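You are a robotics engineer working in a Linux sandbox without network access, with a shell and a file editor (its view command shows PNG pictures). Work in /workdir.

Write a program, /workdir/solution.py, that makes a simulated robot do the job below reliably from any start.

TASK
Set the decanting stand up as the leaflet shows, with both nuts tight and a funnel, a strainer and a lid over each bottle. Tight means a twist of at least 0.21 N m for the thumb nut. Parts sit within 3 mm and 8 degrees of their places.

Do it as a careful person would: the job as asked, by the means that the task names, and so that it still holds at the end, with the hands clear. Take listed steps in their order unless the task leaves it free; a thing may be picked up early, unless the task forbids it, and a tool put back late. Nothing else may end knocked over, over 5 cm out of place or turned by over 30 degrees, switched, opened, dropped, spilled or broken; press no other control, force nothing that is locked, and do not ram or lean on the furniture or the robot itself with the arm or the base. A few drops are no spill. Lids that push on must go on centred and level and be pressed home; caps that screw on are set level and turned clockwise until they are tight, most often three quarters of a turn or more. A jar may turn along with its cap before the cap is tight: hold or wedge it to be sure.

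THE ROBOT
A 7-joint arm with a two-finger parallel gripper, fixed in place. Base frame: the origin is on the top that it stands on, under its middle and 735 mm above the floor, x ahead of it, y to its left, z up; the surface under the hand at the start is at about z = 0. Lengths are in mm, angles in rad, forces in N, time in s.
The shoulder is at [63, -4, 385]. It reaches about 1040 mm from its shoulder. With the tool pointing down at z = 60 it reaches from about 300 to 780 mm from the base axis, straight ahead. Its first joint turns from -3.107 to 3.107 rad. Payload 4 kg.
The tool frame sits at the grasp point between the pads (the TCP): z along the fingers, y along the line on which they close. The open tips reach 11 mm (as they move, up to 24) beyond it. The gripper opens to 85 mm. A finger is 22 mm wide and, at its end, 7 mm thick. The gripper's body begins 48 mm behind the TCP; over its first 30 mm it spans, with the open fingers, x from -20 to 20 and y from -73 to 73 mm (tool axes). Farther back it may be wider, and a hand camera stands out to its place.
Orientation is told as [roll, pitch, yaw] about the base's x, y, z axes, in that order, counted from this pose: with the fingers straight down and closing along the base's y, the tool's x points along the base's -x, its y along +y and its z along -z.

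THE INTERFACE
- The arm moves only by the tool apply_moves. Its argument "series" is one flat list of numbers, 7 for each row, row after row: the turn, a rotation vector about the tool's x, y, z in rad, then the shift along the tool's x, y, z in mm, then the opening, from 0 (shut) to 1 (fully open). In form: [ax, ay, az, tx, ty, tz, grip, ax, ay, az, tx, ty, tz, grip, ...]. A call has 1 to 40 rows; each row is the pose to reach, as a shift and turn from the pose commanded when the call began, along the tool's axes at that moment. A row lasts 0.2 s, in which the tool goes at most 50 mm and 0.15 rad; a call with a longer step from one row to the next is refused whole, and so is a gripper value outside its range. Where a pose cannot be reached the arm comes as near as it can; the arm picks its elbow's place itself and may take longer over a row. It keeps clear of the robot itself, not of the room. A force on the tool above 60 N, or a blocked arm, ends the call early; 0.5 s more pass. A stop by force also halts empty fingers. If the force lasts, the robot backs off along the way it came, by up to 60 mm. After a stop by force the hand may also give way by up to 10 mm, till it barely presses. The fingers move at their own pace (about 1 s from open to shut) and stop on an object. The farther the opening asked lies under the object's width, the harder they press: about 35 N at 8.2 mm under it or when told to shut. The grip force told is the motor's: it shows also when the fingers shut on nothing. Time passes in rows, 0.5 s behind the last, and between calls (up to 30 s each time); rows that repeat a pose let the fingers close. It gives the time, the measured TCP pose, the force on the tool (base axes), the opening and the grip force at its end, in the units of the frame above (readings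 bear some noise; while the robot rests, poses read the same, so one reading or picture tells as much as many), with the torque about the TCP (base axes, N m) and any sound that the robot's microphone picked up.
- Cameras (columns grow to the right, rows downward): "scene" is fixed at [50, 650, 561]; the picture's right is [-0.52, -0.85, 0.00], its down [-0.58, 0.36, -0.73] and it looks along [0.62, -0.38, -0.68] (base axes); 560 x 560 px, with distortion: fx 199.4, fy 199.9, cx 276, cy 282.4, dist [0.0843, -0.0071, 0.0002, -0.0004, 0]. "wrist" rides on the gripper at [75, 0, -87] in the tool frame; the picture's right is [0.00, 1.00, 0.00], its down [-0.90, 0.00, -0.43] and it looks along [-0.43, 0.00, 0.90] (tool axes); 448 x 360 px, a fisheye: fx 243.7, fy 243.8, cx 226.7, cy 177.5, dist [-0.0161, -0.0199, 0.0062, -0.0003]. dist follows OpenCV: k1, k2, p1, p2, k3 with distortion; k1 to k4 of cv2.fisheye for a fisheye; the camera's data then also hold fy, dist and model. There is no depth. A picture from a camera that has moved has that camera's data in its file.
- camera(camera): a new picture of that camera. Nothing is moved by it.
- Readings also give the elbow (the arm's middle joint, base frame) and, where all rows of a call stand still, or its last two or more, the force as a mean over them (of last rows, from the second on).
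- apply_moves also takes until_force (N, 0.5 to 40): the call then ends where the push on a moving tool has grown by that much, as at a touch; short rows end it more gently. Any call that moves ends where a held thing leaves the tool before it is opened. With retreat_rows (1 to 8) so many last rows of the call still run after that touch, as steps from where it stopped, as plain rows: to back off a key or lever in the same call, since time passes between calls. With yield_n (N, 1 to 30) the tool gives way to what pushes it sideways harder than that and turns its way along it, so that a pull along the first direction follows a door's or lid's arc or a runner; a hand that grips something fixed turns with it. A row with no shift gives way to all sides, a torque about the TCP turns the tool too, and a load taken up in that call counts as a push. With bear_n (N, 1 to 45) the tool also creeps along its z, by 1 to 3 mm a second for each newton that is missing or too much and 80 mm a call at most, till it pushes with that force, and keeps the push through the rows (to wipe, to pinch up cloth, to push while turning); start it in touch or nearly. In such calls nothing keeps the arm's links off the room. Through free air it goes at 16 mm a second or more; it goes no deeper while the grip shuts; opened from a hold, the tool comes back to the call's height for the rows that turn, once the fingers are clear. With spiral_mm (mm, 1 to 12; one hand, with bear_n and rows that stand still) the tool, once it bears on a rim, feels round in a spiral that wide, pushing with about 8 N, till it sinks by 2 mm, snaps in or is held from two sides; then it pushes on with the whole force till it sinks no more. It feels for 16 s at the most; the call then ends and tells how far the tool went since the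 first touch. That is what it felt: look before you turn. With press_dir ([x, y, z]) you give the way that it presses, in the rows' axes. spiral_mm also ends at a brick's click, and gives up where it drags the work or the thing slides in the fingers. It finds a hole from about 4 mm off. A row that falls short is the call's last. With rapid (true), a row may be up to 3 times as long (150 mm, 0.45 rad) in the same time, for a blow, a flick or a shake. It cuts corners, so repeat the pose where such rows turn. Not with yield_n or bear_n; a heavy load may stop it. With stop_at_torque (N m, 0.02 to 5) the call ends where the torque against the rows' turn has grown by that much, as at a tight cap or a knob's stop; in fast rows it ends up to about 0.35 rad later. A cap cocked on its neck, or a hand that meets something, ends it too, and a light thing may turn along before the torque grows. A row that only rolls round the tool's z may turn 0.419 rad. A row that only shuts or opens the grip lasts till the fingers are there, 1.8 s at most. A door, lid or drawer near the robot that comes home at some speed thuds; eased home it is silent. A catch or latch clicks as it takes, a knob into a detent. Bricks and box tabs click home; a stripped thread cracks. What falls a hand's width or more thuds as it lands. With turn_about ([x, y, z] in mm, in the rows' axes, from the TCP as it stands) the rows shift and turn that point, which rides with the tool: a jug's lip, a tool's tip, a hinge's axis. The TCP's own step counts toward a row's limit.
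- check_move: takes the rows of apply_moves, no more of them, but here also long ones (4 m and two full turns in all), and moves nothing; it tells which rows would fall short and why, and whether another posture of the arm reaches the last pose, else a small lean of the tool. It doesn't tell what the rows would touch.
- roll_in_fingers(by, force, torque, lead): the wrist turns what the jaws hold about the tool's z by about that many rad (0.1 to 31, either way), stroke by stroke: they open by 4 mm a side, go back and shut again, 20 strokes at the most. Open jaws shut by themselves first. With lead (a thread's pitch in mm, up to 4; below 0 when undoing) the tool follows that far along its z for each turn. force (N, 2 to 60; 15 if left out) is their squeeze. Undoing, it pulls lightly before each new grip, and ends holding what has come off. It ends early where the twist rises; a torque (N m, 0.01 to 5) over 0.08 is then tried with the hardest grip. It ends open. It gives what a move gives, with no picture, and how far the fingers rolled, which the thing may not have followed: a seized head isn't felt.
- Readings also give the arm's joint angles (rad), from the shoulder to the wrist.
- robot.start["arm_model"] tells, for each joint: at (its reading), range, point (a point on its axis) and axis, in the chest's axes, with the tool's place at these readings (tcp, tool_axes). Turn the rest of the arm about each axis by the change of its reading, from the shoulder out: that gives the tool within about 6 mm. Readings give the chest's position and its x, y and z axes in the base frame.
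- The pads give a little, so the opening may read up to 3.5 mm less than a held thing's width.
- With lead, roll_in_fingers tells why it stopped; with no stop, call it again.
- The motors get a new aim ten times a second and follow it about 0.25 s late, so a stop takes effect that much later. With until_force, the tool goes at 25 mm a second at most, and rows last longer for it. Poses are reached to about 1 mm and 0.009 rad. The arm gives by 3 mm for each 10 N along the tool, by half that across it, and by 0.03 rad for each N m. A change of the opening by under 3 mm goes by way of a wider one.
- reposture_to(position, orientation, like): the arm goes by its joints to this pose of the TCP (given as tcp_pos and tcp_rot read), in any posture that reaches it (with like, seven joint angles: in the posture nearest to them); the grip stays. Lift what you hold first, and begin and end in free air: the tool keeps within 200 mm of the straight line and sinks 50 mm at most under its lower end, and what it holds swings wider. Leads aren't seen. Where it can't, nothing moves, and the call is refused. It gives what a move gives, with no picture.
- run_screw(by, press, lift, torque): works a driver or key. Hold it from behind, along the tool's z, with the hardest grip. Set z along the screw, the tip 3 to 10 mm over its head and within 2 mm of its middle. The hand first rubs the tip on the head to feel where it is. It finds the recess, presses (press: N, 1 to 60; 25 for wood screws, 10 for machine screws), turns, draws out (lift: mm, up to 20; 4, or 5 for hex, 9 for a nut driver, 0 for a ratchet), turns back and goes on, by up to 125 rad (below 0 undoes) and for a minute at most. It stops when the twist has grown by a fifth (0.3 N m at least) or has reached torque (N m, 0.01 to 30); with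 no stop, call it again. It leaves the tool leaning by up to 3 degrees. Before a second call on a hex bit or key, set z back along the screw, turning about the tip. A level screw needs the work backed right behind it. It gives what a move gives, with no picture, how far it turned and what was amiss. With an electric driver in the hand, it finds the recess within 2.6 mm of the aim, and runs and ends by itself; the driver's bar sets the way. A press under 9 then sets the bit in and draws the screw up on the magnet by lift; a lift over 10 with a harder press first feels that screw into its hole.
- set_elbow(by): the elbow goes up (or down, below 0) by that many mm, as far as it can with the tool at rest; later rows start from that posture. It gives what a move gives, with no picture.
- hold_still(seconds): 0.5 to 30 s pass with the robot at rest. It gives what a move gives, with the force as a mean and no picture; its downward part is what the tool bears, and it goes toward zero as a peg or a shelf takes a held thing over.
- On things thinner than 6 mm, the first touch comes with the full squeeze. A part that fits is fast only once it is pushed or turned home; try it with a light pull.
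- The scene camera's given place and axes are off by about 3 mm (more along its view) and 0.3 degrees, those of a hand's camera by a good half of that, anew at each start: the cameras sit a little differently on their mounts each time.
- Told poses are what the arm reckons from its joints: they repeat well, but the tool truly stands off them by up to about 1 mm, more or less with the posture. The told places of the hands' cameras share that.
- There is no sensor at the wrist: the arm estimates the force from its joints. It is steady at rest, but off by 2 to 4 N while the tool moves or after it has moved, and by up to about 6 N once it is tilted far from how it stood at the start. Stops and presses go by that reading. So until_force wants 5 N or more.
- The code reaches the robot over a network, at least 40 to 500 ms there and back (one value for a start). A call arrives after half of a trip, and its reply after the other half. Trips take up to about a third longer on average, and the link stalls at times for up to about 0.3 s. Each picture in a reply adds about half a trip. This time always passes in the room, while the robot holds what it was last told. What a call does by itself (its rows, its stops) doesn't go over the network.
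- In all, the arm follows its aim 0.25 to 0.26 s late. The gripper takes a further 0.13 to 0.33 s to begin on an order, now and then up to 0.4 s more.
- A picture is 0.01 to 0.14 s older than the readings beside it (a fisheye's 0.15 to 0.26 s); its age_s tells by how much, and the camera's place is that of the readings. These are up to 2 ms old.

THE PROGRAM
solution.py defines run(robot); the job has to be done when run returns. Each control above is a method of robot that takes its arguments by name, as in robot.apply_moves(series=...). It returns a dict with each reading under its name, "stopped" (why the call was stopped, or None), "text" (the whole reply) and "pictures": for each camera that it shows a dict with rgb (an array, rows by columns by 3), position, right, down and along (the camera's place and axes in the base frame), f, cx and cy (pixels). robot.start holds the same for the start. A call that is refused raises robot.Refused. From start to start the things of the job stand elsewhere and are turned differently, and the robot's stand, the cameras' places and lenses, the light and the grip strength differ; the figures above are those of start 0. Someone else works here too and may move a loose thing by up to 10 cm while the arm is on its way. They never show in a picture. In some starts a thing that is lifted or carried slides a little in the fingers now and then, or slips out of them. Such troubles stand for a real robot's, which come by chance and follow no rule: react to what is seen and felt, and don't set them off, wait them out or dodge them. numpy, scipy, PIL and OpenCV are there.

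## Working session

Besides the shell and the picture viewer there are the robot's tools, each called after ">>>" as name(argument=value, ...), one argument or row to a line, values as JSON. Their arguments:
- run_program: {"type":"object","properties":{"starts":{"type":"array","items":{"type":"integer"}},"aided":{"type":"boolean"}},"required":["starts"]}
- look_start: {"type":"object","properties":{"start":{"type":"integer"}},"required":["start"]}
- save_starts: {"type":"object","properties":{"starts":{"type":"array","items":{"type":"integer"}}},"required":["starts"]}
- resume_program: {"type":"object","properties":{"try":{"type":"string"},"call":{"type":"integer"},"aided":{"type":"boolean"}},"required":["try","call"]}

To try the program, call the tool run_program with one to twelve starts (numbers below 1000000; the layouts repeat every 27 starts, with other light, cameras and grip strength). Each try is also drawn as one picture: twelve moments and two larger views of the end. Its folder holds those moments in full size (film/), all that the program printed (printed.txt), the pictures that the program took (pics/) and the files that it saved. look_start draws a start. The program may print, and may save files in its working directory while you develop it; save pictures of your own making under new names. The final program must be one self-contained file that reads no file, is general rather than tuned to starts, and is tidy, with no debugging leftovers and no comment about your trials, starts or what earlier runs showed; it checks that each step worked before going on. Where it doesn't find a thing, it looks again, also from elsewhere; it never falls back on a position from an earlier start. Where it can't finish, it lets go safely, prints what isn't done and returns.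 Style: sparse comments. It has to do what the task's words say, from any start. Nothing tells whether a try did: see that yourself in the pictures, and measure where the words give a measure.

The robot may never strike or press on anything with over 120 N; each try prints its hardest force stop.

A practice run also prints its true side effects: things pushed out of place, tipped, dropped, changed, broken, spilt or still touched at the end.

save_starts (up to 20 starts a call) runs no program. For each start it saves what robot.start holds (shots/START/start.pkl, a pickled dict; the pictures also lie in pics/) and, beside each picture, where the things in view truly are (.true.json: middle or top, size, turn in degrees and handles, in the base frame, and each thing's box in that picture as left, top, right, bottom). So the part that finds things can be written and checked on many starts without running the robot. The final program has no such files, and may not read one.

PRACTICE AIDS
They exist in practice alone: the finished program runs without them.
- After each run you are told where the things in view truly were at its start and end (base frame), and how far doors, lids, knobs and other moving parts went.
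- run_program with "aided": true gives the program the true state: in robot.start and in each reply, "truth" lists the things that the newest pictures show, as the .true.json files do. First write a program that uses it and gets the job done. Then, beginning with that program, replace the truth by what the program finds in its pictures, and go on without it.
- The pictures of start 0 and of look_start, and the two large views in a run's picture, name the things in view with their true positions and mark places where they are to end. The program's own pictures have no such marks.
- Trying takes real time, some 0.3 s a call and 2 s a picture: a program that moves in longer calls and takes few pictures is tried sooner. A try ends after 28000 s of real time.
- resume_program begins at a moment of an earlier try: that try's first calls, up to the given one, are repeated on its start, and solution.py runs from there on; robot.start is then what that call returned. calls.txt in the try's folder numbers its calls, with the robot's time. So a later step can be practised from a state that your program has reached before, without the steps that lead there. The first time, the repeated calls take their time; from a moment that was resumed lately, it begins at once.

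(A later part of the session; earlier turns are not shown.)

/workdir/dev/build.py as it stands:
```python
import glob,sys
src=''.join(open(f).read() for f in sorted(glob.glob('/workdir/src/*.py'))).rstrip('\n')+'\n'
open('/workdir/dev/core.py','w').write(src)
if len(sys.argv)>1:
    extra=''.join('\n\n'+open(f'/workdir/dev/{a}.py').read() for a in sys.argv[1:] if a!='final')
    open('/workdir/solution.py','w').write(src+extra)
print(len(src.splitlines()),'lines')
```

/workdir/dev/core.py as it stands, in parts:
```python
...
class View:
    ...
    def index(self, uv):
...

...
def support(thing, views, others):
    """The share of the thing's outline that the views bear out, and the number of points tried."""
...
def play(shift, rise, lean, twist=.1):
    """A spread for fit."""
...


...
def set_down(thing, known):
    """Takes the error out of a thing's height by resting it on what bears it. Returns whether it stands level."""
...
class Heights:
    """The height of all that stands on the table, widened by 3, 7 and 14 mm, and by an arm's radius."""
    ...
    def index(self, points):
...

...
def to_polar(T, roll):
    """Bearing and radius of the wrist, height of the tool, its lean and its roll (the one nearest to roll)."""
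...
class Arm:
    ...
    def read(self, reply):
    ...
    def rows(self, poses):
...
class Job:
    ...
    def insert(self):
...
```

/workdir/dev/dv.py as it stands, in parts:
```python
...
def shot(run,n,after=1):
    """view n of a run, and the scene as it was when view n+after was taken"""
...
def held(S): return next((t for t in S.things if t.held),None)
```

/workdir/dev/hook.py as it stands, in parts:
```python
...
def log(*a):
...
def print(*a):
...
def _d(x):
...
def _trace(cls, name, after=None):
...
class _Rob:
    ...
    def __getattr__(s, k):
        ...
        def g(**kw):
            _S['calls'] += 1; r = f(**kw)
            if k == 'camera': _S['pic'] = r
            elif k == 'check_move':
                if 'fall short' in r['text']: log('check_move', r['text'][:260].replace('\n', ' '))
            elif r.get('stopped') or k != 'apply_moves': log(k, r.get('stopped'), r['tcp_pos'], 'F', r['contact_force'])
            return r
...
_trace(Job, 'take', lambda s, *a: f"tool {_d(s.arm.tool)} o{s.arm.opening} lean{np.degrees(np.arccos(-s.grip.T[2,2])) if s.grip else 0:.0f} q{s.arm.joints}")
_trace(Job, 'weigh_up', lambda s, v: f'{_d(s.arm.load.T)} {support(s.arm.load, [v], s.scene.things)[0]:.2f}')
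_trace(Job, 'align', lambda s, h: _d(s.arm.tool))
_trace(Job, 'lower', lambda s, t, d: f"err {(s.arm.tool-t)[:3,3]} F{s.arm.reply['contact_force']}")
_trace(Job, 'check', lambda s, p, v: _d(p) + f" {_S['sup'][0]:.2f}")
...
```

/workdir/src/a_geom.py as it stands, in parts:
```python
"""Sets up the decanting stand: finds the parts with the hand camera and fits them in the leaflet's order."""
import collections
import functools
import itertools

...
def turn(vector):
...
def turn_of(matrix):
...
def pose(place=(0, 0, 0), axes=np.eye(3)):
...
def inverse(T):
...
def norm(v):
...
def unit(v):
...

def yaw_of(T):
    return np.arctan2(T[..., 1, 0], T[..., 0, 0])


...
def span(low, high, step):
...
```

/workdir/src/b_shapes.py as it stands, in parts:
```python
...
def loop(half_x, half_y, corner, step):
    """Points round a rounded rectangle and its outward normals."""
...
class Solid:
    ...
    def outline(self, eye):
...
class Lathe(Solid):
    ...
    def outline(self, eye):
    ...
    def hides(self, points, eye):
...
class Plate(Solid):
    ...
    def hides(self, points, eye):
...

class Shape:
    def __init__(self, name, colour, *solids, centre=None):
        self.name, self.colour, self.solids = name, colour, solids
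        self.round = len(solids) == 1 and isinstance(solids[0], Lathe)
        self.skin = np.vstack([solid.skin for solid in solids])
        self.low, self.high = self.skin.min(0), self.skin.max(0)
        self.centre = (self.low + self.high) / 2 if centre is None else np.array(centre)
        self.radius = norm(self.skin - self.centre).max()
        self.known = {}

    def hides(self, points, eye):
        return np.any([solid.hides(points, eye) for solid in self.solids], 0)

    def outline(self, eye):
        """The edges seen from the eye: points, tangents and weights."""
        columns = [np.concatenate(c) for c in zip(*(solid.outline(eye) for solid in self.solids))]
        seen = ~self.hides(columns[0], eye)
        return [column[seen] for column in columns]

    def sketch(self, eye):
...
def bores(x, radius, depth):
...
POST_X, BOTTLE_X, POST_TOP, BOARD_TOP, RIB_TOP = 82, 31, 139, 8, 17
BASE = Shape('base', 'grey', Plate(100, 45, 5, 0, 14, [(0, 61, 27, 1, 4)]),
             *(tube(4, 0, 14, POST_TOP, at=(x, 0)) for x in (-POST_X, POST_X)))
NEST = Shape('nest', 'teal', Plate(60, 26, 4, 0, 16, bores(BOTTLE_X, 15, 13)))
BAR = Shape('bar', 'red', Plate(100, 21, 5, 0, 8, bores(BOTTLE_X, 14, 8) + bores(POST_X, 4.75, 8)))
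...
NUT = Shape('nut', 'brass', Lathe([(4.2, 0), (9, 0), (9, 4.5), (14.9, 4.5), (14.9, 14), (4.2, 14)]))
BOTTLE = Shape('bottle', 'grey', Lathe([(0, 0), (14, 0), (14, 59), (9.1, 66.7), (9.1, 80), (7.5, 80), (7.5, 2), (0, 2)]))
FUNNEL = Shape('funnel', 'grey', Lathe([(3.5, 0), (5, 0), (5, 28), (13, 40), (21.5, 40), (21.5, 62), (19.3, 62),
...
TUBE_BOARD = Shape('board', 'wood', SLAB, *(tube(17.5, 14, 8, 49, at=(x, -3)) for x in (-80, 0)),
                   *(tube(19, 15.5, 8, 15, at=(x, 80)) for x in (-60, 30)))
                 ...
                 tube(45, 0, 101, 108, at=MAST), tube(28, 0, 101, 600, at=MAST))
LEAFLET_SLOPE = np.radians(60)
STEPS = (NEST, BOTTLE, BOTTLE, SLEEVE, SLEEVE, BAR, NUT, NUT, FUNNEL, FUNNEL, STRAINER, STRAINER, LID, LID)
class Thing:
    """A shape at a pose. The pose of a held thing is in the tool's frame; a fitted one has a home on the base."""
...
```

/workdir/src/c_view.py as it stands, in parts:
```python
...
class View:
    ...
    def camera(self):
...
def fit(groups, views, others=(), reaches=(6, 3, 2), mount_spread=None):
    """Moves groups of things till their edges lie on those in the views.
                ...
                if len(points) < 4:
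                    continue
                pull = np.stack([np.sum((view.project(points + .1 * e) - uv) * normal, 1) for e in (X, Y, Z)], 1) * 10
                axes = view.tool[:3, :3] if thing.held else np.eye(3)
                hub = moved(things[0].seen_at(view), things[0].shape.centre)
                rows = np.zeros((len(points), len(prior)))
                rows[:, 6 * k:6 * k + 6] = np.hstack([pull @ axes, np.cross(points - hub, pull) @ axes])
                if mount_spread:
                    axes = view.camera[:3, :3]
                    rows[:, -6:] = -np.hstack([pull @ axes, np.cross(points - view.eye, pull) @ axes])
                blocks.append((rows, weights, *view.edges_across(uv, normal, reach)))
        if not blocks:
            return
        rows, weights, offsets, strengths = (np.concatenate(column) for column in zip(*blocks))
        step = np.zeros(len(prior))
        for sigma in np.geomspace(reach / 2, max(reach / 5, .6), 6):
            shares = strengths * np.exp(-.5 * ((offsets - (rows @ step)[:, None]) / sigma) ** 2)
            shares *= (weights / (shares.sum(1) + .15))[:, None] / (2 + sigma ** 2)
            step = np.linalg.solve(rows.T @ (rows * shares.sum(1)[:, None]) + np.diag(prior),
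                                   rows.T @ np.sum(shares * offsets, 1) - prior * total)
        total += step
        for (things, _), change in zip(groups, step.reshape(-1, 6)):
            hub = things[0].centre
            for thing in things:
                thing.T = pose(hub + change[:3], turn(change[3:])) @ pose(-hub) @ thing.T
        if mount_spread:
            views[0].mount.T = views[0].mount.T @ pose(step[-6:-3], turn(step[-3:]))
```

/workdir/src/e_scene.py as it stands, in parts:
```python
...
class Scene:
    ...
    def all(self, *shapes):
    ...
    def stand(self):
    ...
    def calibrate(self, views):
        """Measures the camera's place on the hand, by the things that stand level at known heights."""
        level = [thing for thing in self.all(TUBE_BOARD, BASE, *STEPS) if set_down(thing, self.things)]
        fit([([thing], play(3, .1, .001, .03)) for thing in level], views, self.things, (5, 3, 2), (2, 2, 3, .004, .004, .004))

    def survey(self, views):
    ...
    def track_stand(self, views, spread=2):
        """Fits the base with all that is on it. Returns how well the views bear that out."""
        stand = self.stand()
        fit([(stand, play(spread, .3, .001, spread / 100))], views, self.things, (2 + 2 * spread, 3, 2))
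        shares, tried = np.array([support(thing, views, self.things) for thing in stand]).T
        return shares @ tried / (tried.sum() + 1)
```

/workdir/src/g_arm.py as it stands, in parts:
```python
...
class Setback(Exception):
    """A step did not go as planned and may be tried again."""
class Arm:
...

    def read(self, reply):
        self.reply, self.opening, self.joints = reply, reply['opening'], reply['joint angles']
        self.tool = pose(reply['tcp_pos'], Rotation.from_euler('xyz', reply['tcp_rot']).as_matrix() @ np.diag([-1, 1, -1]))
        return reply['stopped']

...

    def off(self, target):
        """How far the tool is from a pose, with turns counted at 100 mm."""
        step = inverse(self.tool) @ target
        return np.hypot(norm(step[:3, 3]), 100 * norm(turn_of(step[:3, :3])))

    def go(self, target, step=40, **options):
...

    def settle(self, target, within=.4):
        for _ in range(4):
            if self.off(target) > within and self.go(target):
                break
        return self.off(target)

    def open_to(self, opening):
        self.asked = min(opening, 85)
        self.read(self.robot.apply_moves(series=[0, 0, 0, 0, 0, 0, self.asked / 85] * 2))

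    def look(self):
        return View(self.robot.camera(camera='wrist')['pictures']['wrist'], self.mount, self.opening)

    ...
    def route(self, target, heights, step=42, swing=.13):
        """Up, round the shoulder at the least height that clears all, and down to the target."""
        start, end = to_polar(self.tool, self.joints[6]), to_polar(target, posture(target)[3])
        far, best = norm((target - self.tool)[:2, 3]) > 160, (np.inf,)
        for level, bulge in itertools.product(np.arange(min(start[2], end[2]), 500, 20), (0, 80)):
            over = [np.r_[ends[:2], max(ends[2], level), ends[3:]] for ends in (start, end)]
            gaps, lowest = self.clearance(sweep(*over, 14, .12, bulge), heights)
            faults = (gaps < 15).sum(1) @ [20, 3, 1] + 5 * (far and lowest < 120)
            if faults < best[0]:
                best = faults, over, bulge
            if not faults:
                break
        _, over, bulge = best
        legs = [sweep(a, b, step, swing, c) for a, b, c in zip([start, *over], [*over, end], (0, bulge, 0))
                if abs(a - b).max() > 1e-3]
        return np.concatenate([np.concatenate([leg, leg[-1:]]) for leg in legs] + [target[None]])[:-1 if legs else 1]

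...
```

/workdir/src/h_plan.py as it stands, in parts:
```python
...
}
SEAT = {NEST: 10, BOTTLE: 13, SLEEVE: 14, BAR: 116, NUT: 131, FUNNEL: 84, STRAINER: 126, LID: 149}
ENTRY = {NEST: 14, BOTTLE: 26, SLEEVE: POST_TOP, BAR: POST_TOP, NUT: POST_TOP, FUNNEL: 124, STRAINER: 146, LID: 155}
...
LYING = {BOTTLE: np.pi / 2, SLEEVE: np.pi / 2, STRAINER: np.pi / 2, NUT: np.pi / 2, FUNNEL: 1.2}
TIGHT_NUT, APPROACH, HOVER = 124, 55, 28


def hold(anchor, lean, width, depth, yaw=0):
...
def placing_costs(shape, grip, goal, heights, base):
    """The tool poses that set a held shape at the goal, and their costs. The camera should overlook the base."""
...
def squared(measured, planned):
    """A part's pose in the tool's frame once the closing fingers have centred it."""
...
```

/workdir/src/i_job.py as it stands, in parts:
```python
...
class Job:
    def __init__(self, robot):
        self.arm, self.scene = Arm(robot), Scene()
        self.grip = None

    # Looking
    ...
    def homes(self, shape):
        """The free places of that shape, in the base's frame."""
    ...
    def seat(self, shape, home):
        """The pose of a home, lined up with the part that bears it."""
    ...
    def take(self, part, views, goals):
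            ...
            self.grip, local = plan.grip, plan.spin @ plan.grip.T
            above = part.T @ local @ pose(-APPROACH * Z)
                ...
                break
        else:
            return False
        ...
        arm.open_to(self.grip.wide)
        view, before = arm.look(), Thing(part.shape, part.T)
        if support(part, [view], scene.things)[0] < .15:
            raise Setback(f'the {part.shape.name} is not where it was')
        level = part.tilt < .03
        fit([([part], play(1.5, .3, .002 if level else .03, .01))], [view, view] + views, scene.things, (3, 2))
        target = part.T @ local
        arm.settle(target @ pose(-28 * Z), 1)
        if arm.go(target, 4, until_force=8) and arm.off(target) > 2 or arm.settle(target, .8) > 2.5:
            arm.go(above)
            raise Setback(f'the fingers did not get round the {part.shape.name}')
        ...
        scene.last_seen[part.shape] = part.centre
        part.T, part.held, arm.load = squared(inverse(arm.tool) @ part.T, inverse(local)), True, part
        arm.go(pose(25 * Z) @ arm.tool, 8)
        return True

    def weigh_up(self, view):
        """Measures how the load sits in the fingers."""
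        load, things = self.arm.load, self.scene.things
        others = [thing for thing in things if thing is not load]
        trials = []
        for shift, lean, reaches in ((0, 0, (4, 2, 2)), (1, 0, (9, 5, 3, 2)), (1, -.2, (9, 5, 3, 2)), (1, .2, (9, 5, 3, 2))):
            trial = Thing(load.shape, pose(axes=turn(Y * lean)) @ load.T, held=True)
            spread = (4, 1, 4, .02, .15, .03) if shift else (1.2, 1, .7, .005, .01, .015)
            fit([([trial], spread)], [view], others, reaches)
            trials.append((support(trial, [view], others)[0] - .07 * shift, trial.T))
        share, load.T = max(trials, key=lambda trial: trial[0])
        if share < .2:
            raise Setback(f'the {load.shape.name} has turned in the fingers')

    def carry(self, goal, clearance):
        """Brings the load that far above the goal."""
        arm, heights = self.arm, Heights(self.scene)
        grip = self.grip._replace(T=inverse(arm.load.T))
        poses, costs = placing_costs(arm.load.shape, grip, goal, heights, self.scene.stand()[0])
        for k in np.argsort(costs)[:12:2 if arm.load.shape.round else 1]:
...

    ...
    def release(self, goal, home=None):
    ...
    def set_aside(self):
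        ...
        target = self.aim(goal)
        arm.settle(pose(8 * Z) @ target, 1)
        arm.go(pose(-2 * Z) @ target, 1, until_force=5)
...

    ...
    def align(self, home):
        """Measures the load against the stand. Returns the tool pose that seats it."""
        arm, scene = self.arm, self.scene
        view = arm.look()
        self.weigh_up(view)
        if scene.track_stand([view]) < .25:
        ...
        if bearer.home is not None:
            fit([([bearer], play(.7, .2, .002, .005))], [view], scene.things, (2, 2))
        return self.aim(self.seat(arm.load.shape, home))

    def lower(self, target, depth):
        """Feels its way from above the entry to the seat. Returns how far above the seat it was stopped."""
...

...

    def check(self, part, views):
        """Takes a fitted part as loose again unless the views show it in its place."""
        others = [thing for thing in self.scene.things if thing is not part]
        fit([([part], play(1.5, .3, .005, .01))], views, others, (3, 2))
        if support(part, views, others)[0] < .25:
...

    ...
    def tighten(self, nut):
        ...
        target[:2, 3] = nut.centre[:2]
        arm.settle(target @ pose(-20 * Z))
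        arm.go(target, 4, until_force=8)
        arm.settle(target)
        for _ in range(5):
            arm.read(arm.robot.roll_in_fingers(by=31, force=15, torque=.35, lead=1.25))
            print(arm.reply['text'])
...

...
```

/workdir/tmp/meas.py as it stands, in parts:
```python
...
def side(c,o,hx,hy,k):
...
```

View /workdir/tmp/a.png

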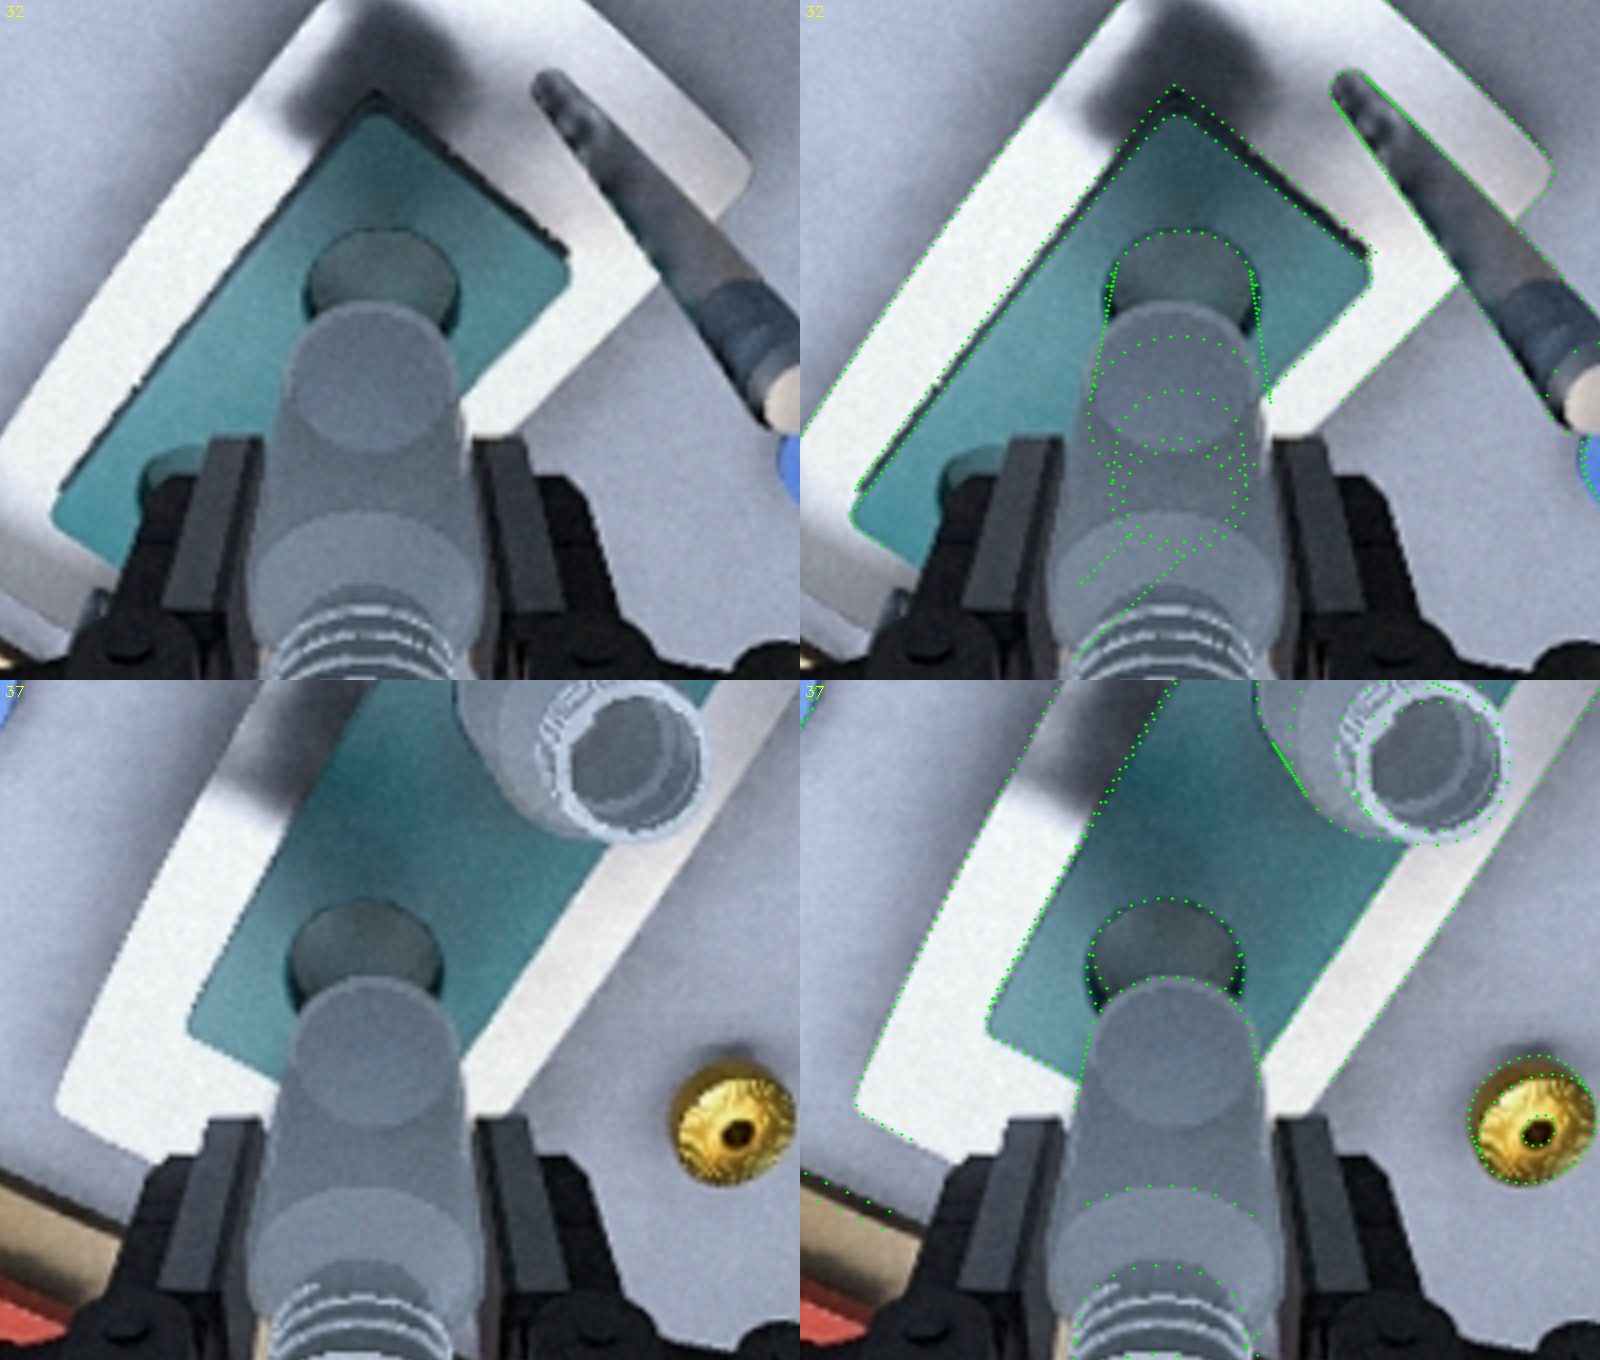

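```bash
cd /workdir && export OPENBLAS_NUM_THREADS=1 && python3 - <<'E'
import re
def sub(f,a,b):
    s=open(f).read(); assert s.count(a)==1,(f,a,s.count(a)); open(f,'w').write(s.replace(a,b))
f='src/b_shapes.py'
sub(f,'''class Shape:
    def __init__(self, name, colour, *solids, centre=None):
        self.name, self.colour, self.solids = name, colour, solids
        self.round = len(solids) == 1 and isinstance(solids[0], Lathe)
        self.skin = np.vstack([solid.skin for solid in solids])
''','''class Shape:
    """Solids, and lines that nothing of them hides."""

    def __init__(self, name, colour, *solids, centre=None, lines=()):
        self.name, self.colour, self.solids = name, colour, solids
        self.lines = [(line, unit(np.gradient(line, axis=0)), np.ones(len(line))) for line in lines]
        self.round = len(solids) == 1 and isinstance(solids[0], Lathe)
        self.skin = np.vstack([solid.skin for solid in solids] or lines)
''')
sub(f,'''        columns = [np.concatenate(c) for c in zip(*(solid.outline(eye) for solid in self.solids))]
        seen = ~self.hides(columns[0], eye)
        return [column[seen] for column in columns]
''','''        parts = list(self.lines)
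        if self.solids:
            columns = [np.concatenate(c) for c in zip(*(solid.outline(eye) for solid in self.solids))]
            seen = ~self.hides(columns[0], eye)
            parts.append([column[seen] for column in columns])
        return [np.concatenate(c) for c in zip(*parts)]
''')
sub(f,"bores(BOTTLE_X, 15, 13)","bores(BOTTLE_X, 15, 12)")
sub(f,'''(7.5, 80), (7.5, 2), (0, 2)]))''','''(7.5, 80), (7.5, 2), (0, 2)]),
               lines=[loop(13, 13, 13, 3.5)[0] + 1.5 * Z])''')
sub(f,'''LEAFLET_SLOPE = np.radians(60)''','''PAD_OUTLINE = (-10.6, 42.7, -13.7), (-10.6, 42.7, 10.3), (9.1, 42.7, 10.3), (9.1, 50.3, 10.3), (9.1, 50.3, 3.3)
OPEN_PADS = Shape('pads', 'black', lines=[np.linspace(a, b, round(norm(np.subtract(a, b)) / 1.5))[1:-1] * [1, side, 1]
                                          for a, b in zip(PAD_OUTLINE, PAD_OUTLINE[1:]) for side in (-1, 1)])
LEAFLET_SLOPE = np.radians(60)''')
f='src/c_view.py'
sub(f,'''                    axes = view.camera[:3, :3]
                    rows[:, -6:] = -np.hstack([pull @ axes, np.cross(points - view.eye, pull) @ axes])''',
'''                    axes, hub = view.tool[:3, :3], view.tool[:3, 3]
                    rows[:, -6:] = -np.hstack([pull @ axes, np.cross(points - hub, pull) @ axes])''')
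sub(f,'''views[0].mount.T = views[0].mount.T @ pose(step[-6:-3], turn(step[-3:]))''','''views[0].mount.T = pose(step[-6:-3], turn(step[-3:])) @ views[0].mount.T''')
f='src/e_scene.py'
sub(f,'''        """Measures the camera's place on the hand, by the things that stand level at known heights."""
        level = [thing for thing in self.all(TUBE_BOARD, BASE, *STEPS) if set_down(thing, self.things)]
        fit([([thing], play(3, .1, .001, .03)) for thing in level], views, self.things, (5, 3, 2), (2, 2, 3, .004, .004, .004))
''','''        """Measures the camera's place by the open pads, and its aim by the things that stand level at known heights."""
        unmasked = [copy.copy(view) for view in views[-6:]]
        for view in unmasked:
            view.free = np.ones_like(view.free)
        pads = Thing(OPEN_PADS, pose(), held=True)
        fit([([pads], play(1e-3, 1e-3, 1e-6, 1e-6))], unmasked, (), (10, 6, 3, 2), play(2, 2, 3e-4, 3e-4))
        level = [thing for thing in self.all(TUBE_BOARD, BASE, *STEPS) if set_down(thing, self.things)]
        fit([([thing], play(3, .1, .001, .03)) for thing in level], views, self.things, (5, 3, 2), play(.02, .02, .004, .004))
''')
sub('src/a_geom.py','import collections\n','import collections\nimport copy\n')
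E
python3 dev/build.py; cat tmp/all10.sh; ls tmp/*.py | tr '\n' ' '
cat > tmp/g1.py <<'E'
import sys; sys.path.insert(0,'/workdir/dev')
from dv import *
run='013'
V=[shot(run,n)[0] for n in range(19)]
S=shot(run,18,1)[1]
m=V[0].mount; m.T=m.told.copy()
for v in V: v.mount=m
def show(): print((m.T-m.told)[:3,3], 1000*turn_of(m.T[:3,:3]@m.told[:3,:3].T), 'tcp', (m.T@inverse(m.told))[:3,3])
S.calibrate(V[:15]); show(); print(S.stand()[0].T[:3,3])
S.calibrate(V[15:]); show(); print(S.stand()[0].T[:3,3])
for n in (27,32,37,38,39,40,41):
    v,S2=shot(run,n,0); v.mount=m; ld=held(S2); others=[t for t in S2.things if t is not ld]
    T0=ld.T.copy(); fit([([ld],(1.2,1,2,.005,.01,.015))],[v],others,(4,2,2))
    b=S2.stand()[0]; fit([(S2.stand(),play(2,2,.001,.02))],[v],S2.things,(5,3,2))
    print(n,T0[:3,3],ld.T[:3,3],np.degrees(ld.T[:3,2]),round(support(ld,[v],others)[0],2),b.T[:3,3])
E
python3 tmp/g1.py
```

```text
1510 lines
cd /workdir; python3 dev/build.py; export OPENBLAS_NUM_THREADS=1; (python3 tmp/t10.py $(cd runs; ls -d 009* 010_start1[24]) > tmp/o1.txt 2>&1 &  python3 tmp/t10.py $(cd runs; ls -d 010_start{17,19,2,21,24,26,7,9}) > tmp/o2.txt 2>&1; wait); cat tmp/o1.txt tmp/o2.txt
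tmp/f1.py tmp/f2.py tmp/list.py tmp/m2.py tmp/meas.py tmp/ov.py tmp/p1.py tmp/p2.py tmp/p3.py tmp/p4.py tmp/q1.py tmp/rect.py tmp/sheet.py tmp/t1.py tmp/t10.py tmp/t11.py tmp/t2.py tmp/t3.py tmp/t4.py tmp/t5.py tmp/t6.py tmp/t7.py tmp/t8.py tmp/t9.py [-2.54  2.21  1.74] [0.22 2.34 0.31] tcp [-2.33  2.17  1.92]
[283.37 298.44   0.01]
[-2.55  2.13  1.81] [-3.94  1.94  3.92] tcp [-2.38  2.18  1.96]
[284.37 297.21  -0.19]
27 [ 2.7   0.   30.49] [ 1.73 -0.04 31.83] [ -8.58  -0.04 -56.65] 0.77 [284.11 296.42   0.  ]
32 [ 0.35 -0.   59.45] [-0.27 -0.01 57.98] [  0.47   0.01 -57.29] 0.69 [282.93 296.89  -1.18]
37 [-0.4  -0.   58.78] [ 0.08  0.23 58.97] [  0.23  -0.36 -57.29] 0.68 [284.04 296.99  -1.74]
38 [ 0.06  0.11 58.16] [ 0.03  0.32 58.87] [  0.28  -0.28 -57.29] 0.7 [283.87 297.1   -1.29]
39 [ 0.29  0.5  57.76] [ 0.12  0.3  58.63] [  0.31  -0.24 -57.29] 0.68 [283.87 296.8   -1.35]
40 [ 0.35  0.59 57.5 ] [ 0.02  0.44 58.62] [  0.4   -0.31 -57.29] 0.67 [283.9  296.86  -1.65]
41 [ 0.28  0.72 57.38] [ 0.08  0.34 58.51] [  0.44  -0.25 -57.29] 0.66 [284.15 297.01  -1.47]
```

```bash
cd /workdir && export OPENBLAS_NUM_THREADS=1 && cat > dev/ed.py <<'E'
def sub(f,a,b):
    f='/workdir/'+f; s=open(f).read(); assert s.count(a)==1,(f,a[:60],s.count(a)); open(f,'w').write(s.replace(a,b))
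def between(f,start,end,new):
    f='/workdir/'+f; s=open(f).read(); assert s.count(start)==1,(f,start,s.count(start)); i=s.index(start); j=s.index(end,i+len(start)) if end else len(s); open(f,'w').write(s[:i]+new+s[j:])
E
python3 - <<'E'
import sys; sys.path.insert(0,'dev')
from ed import *
f='src/g_arm.py'
between(f,'    def read(self, reply):','    def off(self','''    def read(self, reply, meant=None):
        """Takes in a reply. Rows count from the commanded pose, which is steadier than the measured one."""
        self.reply, self.opening, self.joints = reply, reply['opening'], reply['joint angles']
        self.tool = pose(reply['tcp_pos'], Rotation.from_euler('xyz', reply['tcp_rot']).as_matrix() @ np.diag([-1, 1, -1]))
        self.commanded = self.tool
        if meant is not None and not reply['stopped'] and self.off(meant) < 2:
            self.commanded = blend(meant, self.tool, np.array([.3]))[0]
        return reply['stopped']

    def rows(self, poses):
        steps = inverse(self.commanded) @ poses
        rows = np.c_[turn_of(steps[:, :3, :3]), steps[:, :3, 3], np.full(len(steps), self.asked / 85)]
        return rows.ravel().tolist()

    def follow(self, poses, **options):
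        """Moves through the poses. Returns why it was stopped, if it was."""
        for k in range(0, len(poses), 36):
            part = np.concatenate([self.line(poses[k], 45, .14), poses[k + 1:k + 36]])[:39]
            stopped = self.read(self.robot.apply_moves(series=self.rows(np.concatenate([part, part[-1:]])), **options), part[-1])
            if self.load and self.asked == 0 and self.opening < 6:
                raise Setback(f'the {self.load.shape.name} slipped out of the fingers')
            if stopped or self.off(part[-1]) > 30:
                return stopped or 'fell short'

    def line(self, target, step=40, swing=.13):
        change = inverse(self.commanded) @ target
        count = max(norm(change[:3, 3]) / step, norm(turn_of(change[:3, :3])) / swing, 1)
        return blend(self.commanded, target, span(0, 1, 1 / count)[1:])

''')
between(f,'    def settle(self','    def look(self','''    def open_to(self, opening):
        self.asked = min(opening, 85)
        self.read(self.robot.apply_moves(series=[0, 0, 0, 0, 0, 0, self.asked / 85] * 2), self.commanded)

''')
sub(f,"start, end = to_polar(self.tool, self.joints[6])","start, end = to_polar(self.commanded, self.joints[6])")
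sub('src/a_geom.py','''def yaw_of(T):''','''def blend(start, end, shares):
    """The poses at these shares of the straight way from one pose to another."""
    shift, swing = end[:3, 3] - start[:3, 3], turn_of(end[:3, :3] @ start[:3, :3].T)
    return pose(start[:3, 3] + np.outer(shares, shift), turn(np.outer(shares, swing)) @ start[:3, :3])


def yaw_of(T):''')
sub('src/h_plan.py',"BOTTLE: 13,","BOTTLE: 14,")
f='src/e_scene.py'
sub(f,"play(spread, .3, .001, spread / 100)","play(spread, .02, 1e-4, spread / 100)")
f='src/i_job.py'
sub(f,"        self.grip = None\n","        self.grip = self.held_at = None\n")
sub(f,'''        arm.settle(target @ pose(-28 * Z), 1)
        if arm.go(target, 4, until_force=8) and arm.off(target) > 2 or arm.settle(target, .8) > 2.5:
''','''        arm.go(target @ pose(-28 * Z))
        if arm.go(target, 4, until_force=8):
            arm.go(target, 1.5, until_force=8)
        if arm.off(target) > 2.5:
''')
sub(f,'''        part.T, part.held, arm.load = squared(inverse(arm.tool) @ part.T, inverse(local)), True, part
''','''        self.held_at = squared(inverse(arm.tool) @ part.T, inverse(local))
        part.T, part.held, arm.load = self.held_at, True, part
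''')
sub(f,"        view, before = arm.look(), Thing(part.shape, part.T)\n","        view = arm.look()\n")
sub(f,"play(1.5, .3, .002 if level else .03, .01)","play(1.5, .1 if level else .5, .001 if level else .03, .01)")
between(f,'    def weigh_up(self','    def carry(self','''    def weigh_up(self, view):
        """Measures how the load sits in the fingers: much as it was gripped, unless it has plainly slid."""
        load = self.arm.load
        others = [thing for thing in self.scene.things if thing is not load]

        def trial(lean, spread, reaches):
            thing = Thing(load.shape, pose(axes=turn(Y * lean)) @ self.held_at, held=True)
            fit([([thing], spread)], [view], others, reaches)
            return support(thing, [view], others)[0], thing.T

        share, load.T = trial(0, (1.2, 1, .4, .005, .01, .015), (4, 2, 2))
        slid = max((trial(lean, (4, 1, 4, .02, .15, .03), (9, 5, 3, 2)) for lean in (0, -.2, .2)), key=lambda t: t[0])
        if slid[0] > share + .1:
            share, load.T = slid
            self.held_at = load.T
        if share < .2:
            raise Setback(f'the {load.shape.name} has turned in the fingers')

''')
sub(f,"arm.settle(pose(8 * Z) @ target, 1)","arm.go(pose(8 * Z) @ target, 10)")
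sub(f,"play(.7, .2, .002, .005)","play(.7, .03, 3e-4, .005)")
between(f,'    def lower(self','    def check(self','''    def lower(self, target, depth, force):
        """Goes down toward the seat till it bears, slowly near the entry and the seat. Returns the gap that is left."""
        arm = self.arm
        levels = np.arange(depth + 6, -4.6, -1.5)
        levels = levels[(abs(levels - depth) < 6) | (levels < 13) | (np.arange(len(levels)) % 3 == 0)]
        levels = levels[levels < arm.tool[2, 3] - target[2, 3] - .5]
        if len(levels):
            arm.follow(pose(np.outer(levels, Z)) @ target, until_force=force)
        return arm.tool[2, 3] - target[2, 3]

    def feel_in(self, target, depth):
        """Lowers the load into its seat; where it lands on a rim, it is lifted and tried a little to the side."""
        arm, gap, landings = self.arm, depth + 3, []
        ahead = unit(target[:3, 0] * [1, 1, 0])
        for hop in HOPS:
            shifted = pose(hop @ [ahead, np.cross(Z, ahead)]) @ target
            if landings:
                arm.go(pose(3 * Z) @ arm.commanded)
            arm.go(pose(Z * (gap + 3)) @ shifted, 8, until_force=15)
            gap = self.lower(shifted, depth, 7)
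            for _ in range(3):
                before = gap
                if gap > min(depth / 2, 3):
                    gap = self.lower(shifted, depth, 10)
                if gap > before - 2:
                    break
            if gap <= min(depth / 2, 3):
                return True
            landings.append(gap)
            if gap > depth + 2:
                break
        if min(landings) > depth + 1:
            self.held_at = pose((depth - min(landings)) * target[2, :3]) @ self.held_at
        return False

    def insert(self):
        arm, heights, shape = self.arm, Heights(self.scene), self.arm.load.shape
        base, grip, depth = self.scene.stand()[0], self.grip._replace(T=inverse(arm.load.T)), ENTRY[shape] - SEAT[shape]
        home = min(self.homes(shape), key=lambda T: placing_costs(shape, grip, self.seat(shape, T), heights, base)[1].min())
        self.carry(self.seat(shape, home), depth + HOVER)
        for attempt in range(4):
            target = self.align(home)
            if arm.off(pose(Z * (depth + HOVER)) @ target) > 4:
                arm.go(pose(Z * (depth + HOVER)) @ target, 14)
                target = self.align(home)
            if self.feel_in(target, depth):
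                return self.release(self.seat(shape, home), home)
            arm.go(pose(Z * (depth + HOVER)) @ target, 14)
        raise Setback(f'the {shape.name} does not go in')

''')
sub(f,"play(1.5, .3, .005, .01))], views, others, (3, 2))","play(1, .1, .003, .01))], views, others, (3, 2))")
sub(f,'''        arm.settle(target @ pose(-20 * Z))
        arm.go(target, 4, until_force=8)
        arm.settle(target)
''','''        arm.go(target @ pose(-20 * Z))
        arm.go(target, 4, until_force=8)
''')
sub(f,"torque=.35","torque=.3")
sub('src/h_plan.py',"TIGHT_NUT, APPROACH, HOVER = 124, 55, 28\n","""TIGHT_NUT, APPROACH, HOVER = 124, 55, 28
HOPS = np.array([(0, 0), (1.3, 0), (-1.3, 0), (.7, 1.1), (-.7, -1.1), (-.7, 1.1), (.7, -1.1), (2.5, 0), (-2.5, 0)])
""")
f='dev/hook.py'
sub(f,"elif r.get('stopped') or k != 'apply_moves': log(k, r.get('stopped'), r['tcp_pos'], 'F', r['contact_force'])",
"elif k == 'roll_in_fingers': log(k, r['text'].replace('\\n', ' | '))\n            elif r.get('stopped') and 'as much as was asked' not in r['stopped'] or k != 'apply_moves': log(k, str(r.get('stopped'))[:70], r['tcp_pos'], 'F', r['contact_force'])")
sub(f,"""_trace(Job, 'lower', lambda s, t, d: f"err {(s.arm.tool-t)[:3,3]} F{s.arm.reply['contact_force']}")""",
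"""_lower = Job.lower
def _lower2(s, t, d, f):
    g = _lower(s, t, d, f); _S.setdefault('gaps', []).append(f"{g:.1f}{'' if s.arm.reply['stopped'] else '!'}{'' if f < 8 else '+'}"); return g
Job.lower = _lower2
_trace(Job, 'feel_in', lambda s, t, d: ' '.join(_S.pop('gaps')) + f" err {(s.arm.tool-t)[:3,3]}")""")
sub(f,"""{support(s.arm.load, [v], s.scene.things)[0]:.2f}')""","""{support(s.arm.load, [v], s.scene.things)[0]:.2f} ' + ('SLID' if s.held_at is s.arm.load.T else f'{(s.arm.load.T-s.held_at)[:3,3]}'))""")
sub(f,"""_trace(Job, 'align', lambda s, h: _d(s.arm.tool))\n""","")
E
python3 dev/build.py hook
```

```text
1538 lines
```

```bash
cd /workdir && python3 - <<'E'
import sys; sys.path.insert(0,'dev')
from ed import *
f='src/g_arm.py'
sub(f,"range(0, len(poses), 36):","range(0, len(poses), 32):")
sub(f,"poses[k + 1:k + 36]])[:39]","poses[k + 1:k + 32]])")
E
python3 dev/build.py hook
```

```text
1538 lines
```

>>> run_program(
  starts=[4,11,22],
  aided=true,
)

```text
start 4: the program ran to its end; ended at 1103 s after 427 calls; force stops 0; side effects: none; picture: runs/017_start4/film.png
truly, at the start (base frame, mm): steel stand base middle [284.0, 297.0, 70.0], turned -3.0 degrees; bottle nest middle [80.0, 252.0, 16.0], turned 0.0 degrees; funnel bar middle [35.0, 335.0, 21.0], turned 0.0 degrees; spacer sleeve middle [110.0, 412.0, 59.0], turned 0.0 degrees; open frosted bottle middle [646.0, 231.0, 48.0], turned 48.0 degrees; cup funnel middle [551.0, 597.0, 31.0], turned 157.0 degrees; strainer cup middle [727.0, 215.0, 15.0], turned 86.0 degrees; dust lid middle [266.0, 407.0, 11.0], turned 106.0 degrees; spacer sleeve middle [50.0, 412.0, 59.0], turned 0.0 degrees; open frosted bottle middle [606.0, 376.0, 48.0], turned -71.0 degrees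; cup funnel middle [542.0, 248.0, 39.0], turned 21.0 degrees; strainer cup middle [661.0, 138.0, 15.0], turned -2.0 degrees; dust lid middle [349.0, 175.0, 11.0], turned -85.0 degrees; thumb nut middle [254.0, 203.0, 7.0], turned -93.0 degrees; thumb nut middle [-59.0, 496.0, 7.0], turned 99.0 degrees; second decanting stand parts board middle [545.0, 330.0, 25.0], turned 0.0 degrees
truly, at the end (base frame, mm): steel stand base middle [284.0, 298.0, 70.0], turned -3.0 degrees; bottle nest middle [284.0, 298.0, 18.0], turned -3.0 degrees; funnel bar middle [283.0, 298.0, 120.0], turned -3.0 degrees; spacer sleeve middle [202.0, 302.0, 65.0], turned -61.0 degrees; open frosted bottle middle [253.0, 300.0, 54.0], turned 54.0 degrees; cup funnel middle [314.0, 297.0, 115.0], turned 112.0 degrees; strainer cup middle [252.0, 300.0, 141.0], turned 103.0 degrees; dust lid middle [251.0, 301.0, 160.0], turned 75.0 degrees; spacer sleeve middle [366.0, 293.0, 65.0], turned 5.0 degrees; open frosted bottle middle [314.0, 297.0, 54.0], turned -63.0 degrees; cup funnel middle [252.0, 299.0, 115.0], turned 13.0 degrees; dust lid middle [313.0, 298.0, 160.0], turned -58.0 degrees; thumb nut middle [202.0, 301.0, 131.0], turned -29.0 degrees; thumb nut middle [366.0, 294.0, 131.0], turned 54.0 degrees; decanting stand leaflet middle [239.0, 574.0, 133.0], turned 0.0 degrees; second decanting stand parts board middle [545.0, 330.0, 25.0], turned 0.0 degrees
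t: 476.1
tcp_pos: [202.6, 301.2, 157.0]
tcp_rot: [-0.001, -0.007, 0.285]
contact_force: [0.9, 0.2, -0.5]
mean force: [0.64, -0.09, -0.65]
moment: [-0.
t: 536.8
tcp_pos: [202.1, 301.1, 155.2]
tcp_rot: [-0.011, -0.009, 0.276]
contact_force: [-1.1, -0.4, -0.3]
mean force: [-0.89, -0.3, -0.52]
moment: [0
t: 592.1
tcp_pos: [202.3, 301.2, 153.4]
tcp_rot: [-0.007, 0.007, 1.466]
contact_force: [-0.2, 0.2, 0.0]
mean force: [-0.29, 0.3, -0.2]
moment: [-0.15,
t: 707.1
tcp_pos: [365.8, 293.1, 156.1]
tcp_rot: [-0.007, 0.009, 0.119]
contact_force: [-0.2, -1.0, -1.2]
mean force: [0.01, -1.08, -0.86]
moment: [0.
t: 767.6
tcp_pos: [366.7, 293.0, 153.8]
tcp_rot: [0.003, 0.012, 0.115]
contact_force: [0.5, -0.7, -0.1]
mean force: [0.43, -0.99, 0.38]
moment: [0.05,
t: 822.4
tcp_pos: [366.3, 293.0, 152.0]
tcp_rot: [0.01, 0.0, 1.34]
contact_force: [0.3, -0.8, -0.4]
mean force: [0.23, -0.24, -0.47]
moment: [0.23, 0.
Setback: the strainer slipped out of the fingers
Setback: the strainer is not where it was
The stand is set up.

start 11: the program ran to its end; ended at 1267 s after 495 calls; force stops 0; side effects: none; picture: runs/017_start11/film.png
truly, at the start (base frame, mm): steel stand base middle [234.0, 359.0, 70.0], turned -170.0 degrees; bottle nest middle [205.0, 206.0, 8.0], turned 37.0 degrees; funnel bar middle [-15.0, 304.0, 21.0], turned -1.0 degrees; spacer sleeve middle [62.0, 379.0, 59.0], turned -1.0 degrees; open frosted bottle middle [425.0, 54.0, 40.0], turned -77.0 degrees; cup funnel middle [446.0, 123.0, 31.0], turned 147.0 degrees; strainer cup middle [538.0, 333.0, 23.0], turned 133.0 degrees; dust lid middle [444.0, 353.0, 19.0], turned 126.0 degrees; spacer sleeve middle [2.0, 380.0, 59.0], turned -1.0 degrees; open frosted bottle middle [553.0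, 140.0, 40.0], turned 76.0 degrees; cup funnel middle [620.0, 442.0, 31.0], turned -19.0 degrees; strainer cup middle [612.0, 345.0, 23.0], turned 115.0 degrees; dust lid middle [373.0, 162.0, 11.0], turned -109.0 degrees; thumb nut middle [-80.0, 448.0, 7.0], turned -88.0 degrees; thumb nut middle [-118.0, 381.0, 15.0], turned -22.0 degrees; second decanting stand parts board middle [495.0, 330.0, 25.0], turned 0.0 degrees
truly, at the end (base frame, mm): steel stand base middle [235.0, 359.0, 70.0], turned -170.0 degrees; bottle nest middle [235.0, 359.0, 18.0], turned 10.0 degrees; funnel bar middle [235.0, 360.0, 120.0], turned 10.0 degrees; spacer sleeve middle [154.0, 345.0, 65.0], turned -62.0 degrees; open frosted bottle middle [205.0, 354.0, 54.0], turned -29.0 degrees; cup funnel middle [206.0, 354.0, 115.0], turned 179.0 degrees; strainer cup middle [206.0, 354.0, 141.0], turned 152.0 degrees; dust lid middle [207.0, 354.0, 160.0], turned 126.0 degrees; spacer sleeve middle [316.0, 373.0, 65.0], turned -13.0 degrees; open frosted bottle middle [266.0, 365.0, 54.0], turned 94.0 degrees; cup funnel middle [267.0, 364.0, 115.0], turned -19.0 degrees; strainer cup middle [267.0, 364.0, 141.0], turned 124.0 degrees; dust lid middle [268.0, 364.0, 160.0], turned -59.0 degrees; thumb nut middle [154.0, 345.0, 131.0], turned -135.0 degrees; thumb nut middle [316.0, 373.0, 131.0], turned -56.0 degrees; decanting stand leaflet middle [281.0, 576.0, 133.0], turned 0.0 degrees
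t: 635.2
tcp_pos: [153.6, 344.7, 156.3]
tcp_rot: [0.012, 0.009, 0.515]
contact_force: [-0.2, 0.0, 1.0]
mean force: [-0.33, 0.04, 0.96]
moment: [-0.09,
t: 697.5
tcp_pos: [153.7, 345.0, 153.5]
tcp_rot: [0.009, 0.002, 0.515]
contact_force: [0.8, 0.2, 0.2]
mean force: [0.77, 0.11, 0.2]
moment: [0.02, 0.1
t: 753.3
tcp_pos: [153.8, 344.2, 152.4]
tcp_rot: [0.003, -0.009, 1.981]
contact_force: [0.0, -0.3, 1.5]
mean force: [-0.16, -0.41, 1.51]
moment: [0.0,
t: 873.5
tcp_pos: [315.4, 373.0, 156.1]
tcp_rot: [-0.003, -0.007, 0.349]
contact_force: [-0.9, -1.2, 0.5]
mean force: [-0.85, -0.93, 0.74]
moment: [0.
t: 935.2
tcp_pos: [315.1, 373.4, 154.5]
tcp_rot: [-0.016, 0.002, 0.344]
contact_force: [0.3, -0.7, 0.6]
mean force: [0.21, -0.73, 0.51]
moment: [0.07,
t: 991.3
tcp_pos: [315.3, 373.1, 153.1]
tcp_rot: [0.003, 0.014, 1.639]
contact_force: [1.1, -0.8, -1.5]
mean force: [1.18, -0.92, -1.53]
moment: [-0.0
The stand is set up.

start 22: the program ran to its end; ended at 1247 s after 522 calls; force stops 0; side effects: none; picture: runs/017_start22/film.png
truly, at the start (base frame, mm): steel stand base middle [336.0, 313.0, 70.0], turned 52.0 degrees; bottle nest middle [130.0, 252.0, 16.0], turned 0.0 degrees; funnel bar middle [85.0, 335.0, 21.0], turned 0.0 degrees; spacer sleeve middle [160.0, 412.0, 59.0], turned 0.0 degrees; open frosted bottle middle [502.0, 391.0, 48.0], turned 32.0 degrees; cup funnel middle [650.0, 106.0, 31.0], turned -179.0 degrees; strainer cup middle [587.0, 432.0, 23.0], turned -29.0 degrees; dust lid middle [768.0, 222.0, 11.0], turned 124.0 degrees; spacer sleeve middle [100.0, 412.0, 59.0], turned 0.0 degrees; open frosted bottle middle [615.0, 251.0, 48.0], turned -84.0 degrees; cup funnel middle [486.0, 103.0, 31.0], turned -153.0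 degrees; strainer cup middle [724.0, 461.0, 15.0], turned 7.0 degrees; dust lid middle [326.0, 130.0, 11.0], turned 80.0 degrees; thumb nut middle [-106.0, 393.0, 7.0], turned 33.0 degrees; thumb nut middle [-21.0, 436.0, 15.0], turned -107.0 degrees; second decanting stand parts board middle [595.0, 330.0, 25.0], turned 0.0 degrees
truly, at the end (base frame, mm): steel stand base middle [335.0, 313.0, 70.0], turned 52.0 degrees; bottle nest middle [335.0, 313.0, 18.0], turned -128.0 degrees; funnel bar middle [335.0, 313.0, 120.0], turned -128.0 degrees; cup funnel middle [353.0, 338.0, 115.0], turned -139.0 degrees; dust lid middle [352.0, 339.0, 160.0], turned 156.0 degrees; spacer sleeve middle [385.0, 378.0, 65.0], turned -37.0 degrees; cup funnel middle [315.0, 289.0, 115.0], turned -112.0 degrees; dust lid middle [315.0, 290.0, 160.0], turned 102.0 degrees; thumb nut middle [385.0, 378.0, 131.0], turned -59.0 degrees; thumb nut middle [285.0, 248.0, 131.0], turned -164.0 degrees; decanting stand leaflet middle [317.0, 583.0, 133.0], turned -1.0 degrees; second decanting stand parts board middle [595.0, 330.0, 25.0], turned 0.0 degrees; first decanting stand parts board middle [85.0, 330.0, 12.0], turned 0.0 degrees
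t: 532.0
tcp_pos: [285.3, 248.1, 156.2]
tcp_rot: [-0.004, -0.005, 0.033]
contact_force: [-3.1, 1.0, 0.7]
mean force: [-3.11, 0.97, 0.65]
moment: [-0.1
t: 592.7
tcp_pos: [284.7, 247.8, 153.2]
tcp_rot: [-0.007, 0.009, 0.03]
contact_force: [0.7, -2.1, 1.1]
mean force: [0.35, -1.61, 1.29]
moment: [0.17, 
t: 648.1
tcp_pos: [285.2, 247.8, 151.8]
tcp_rot: [0.009, 0.005, 1.468]
contact_force: [-2.6, 0.3, 0.7]
mean force: [-2.48, 0.0, 0.34]
moment: [-0.04, 
t: 762.3
tcp_pos: [385.0, 377.4, 158.1]
tcp_rot: [0.009, -0.005, 0.38]
contact_force: [-0.6, 1.2, 2.8]
mean force: [-0.69, 1.19, 3.11]
moment: [-0.42,
t: 824.0
tcp_pos: [385.1, 377.6, 156.9]
tcp_rot: [-0.005, -0.003, 0.386]
contact_force: [-3.6, 1.1, 2.0]
mean force: [-3.38, 0.68, 2.08]
moment: [-0.2
t: 888.2
tcp_pos: [385.2, 377.5, 156.5]
tcp_rot: [-0.003, 0.009, -2.983]
contact_force: [-1.1, -1.1, 0.8]
mean force: [-1.31, -0.65, 1.13]
moment: [0.
The stand is set up.
```

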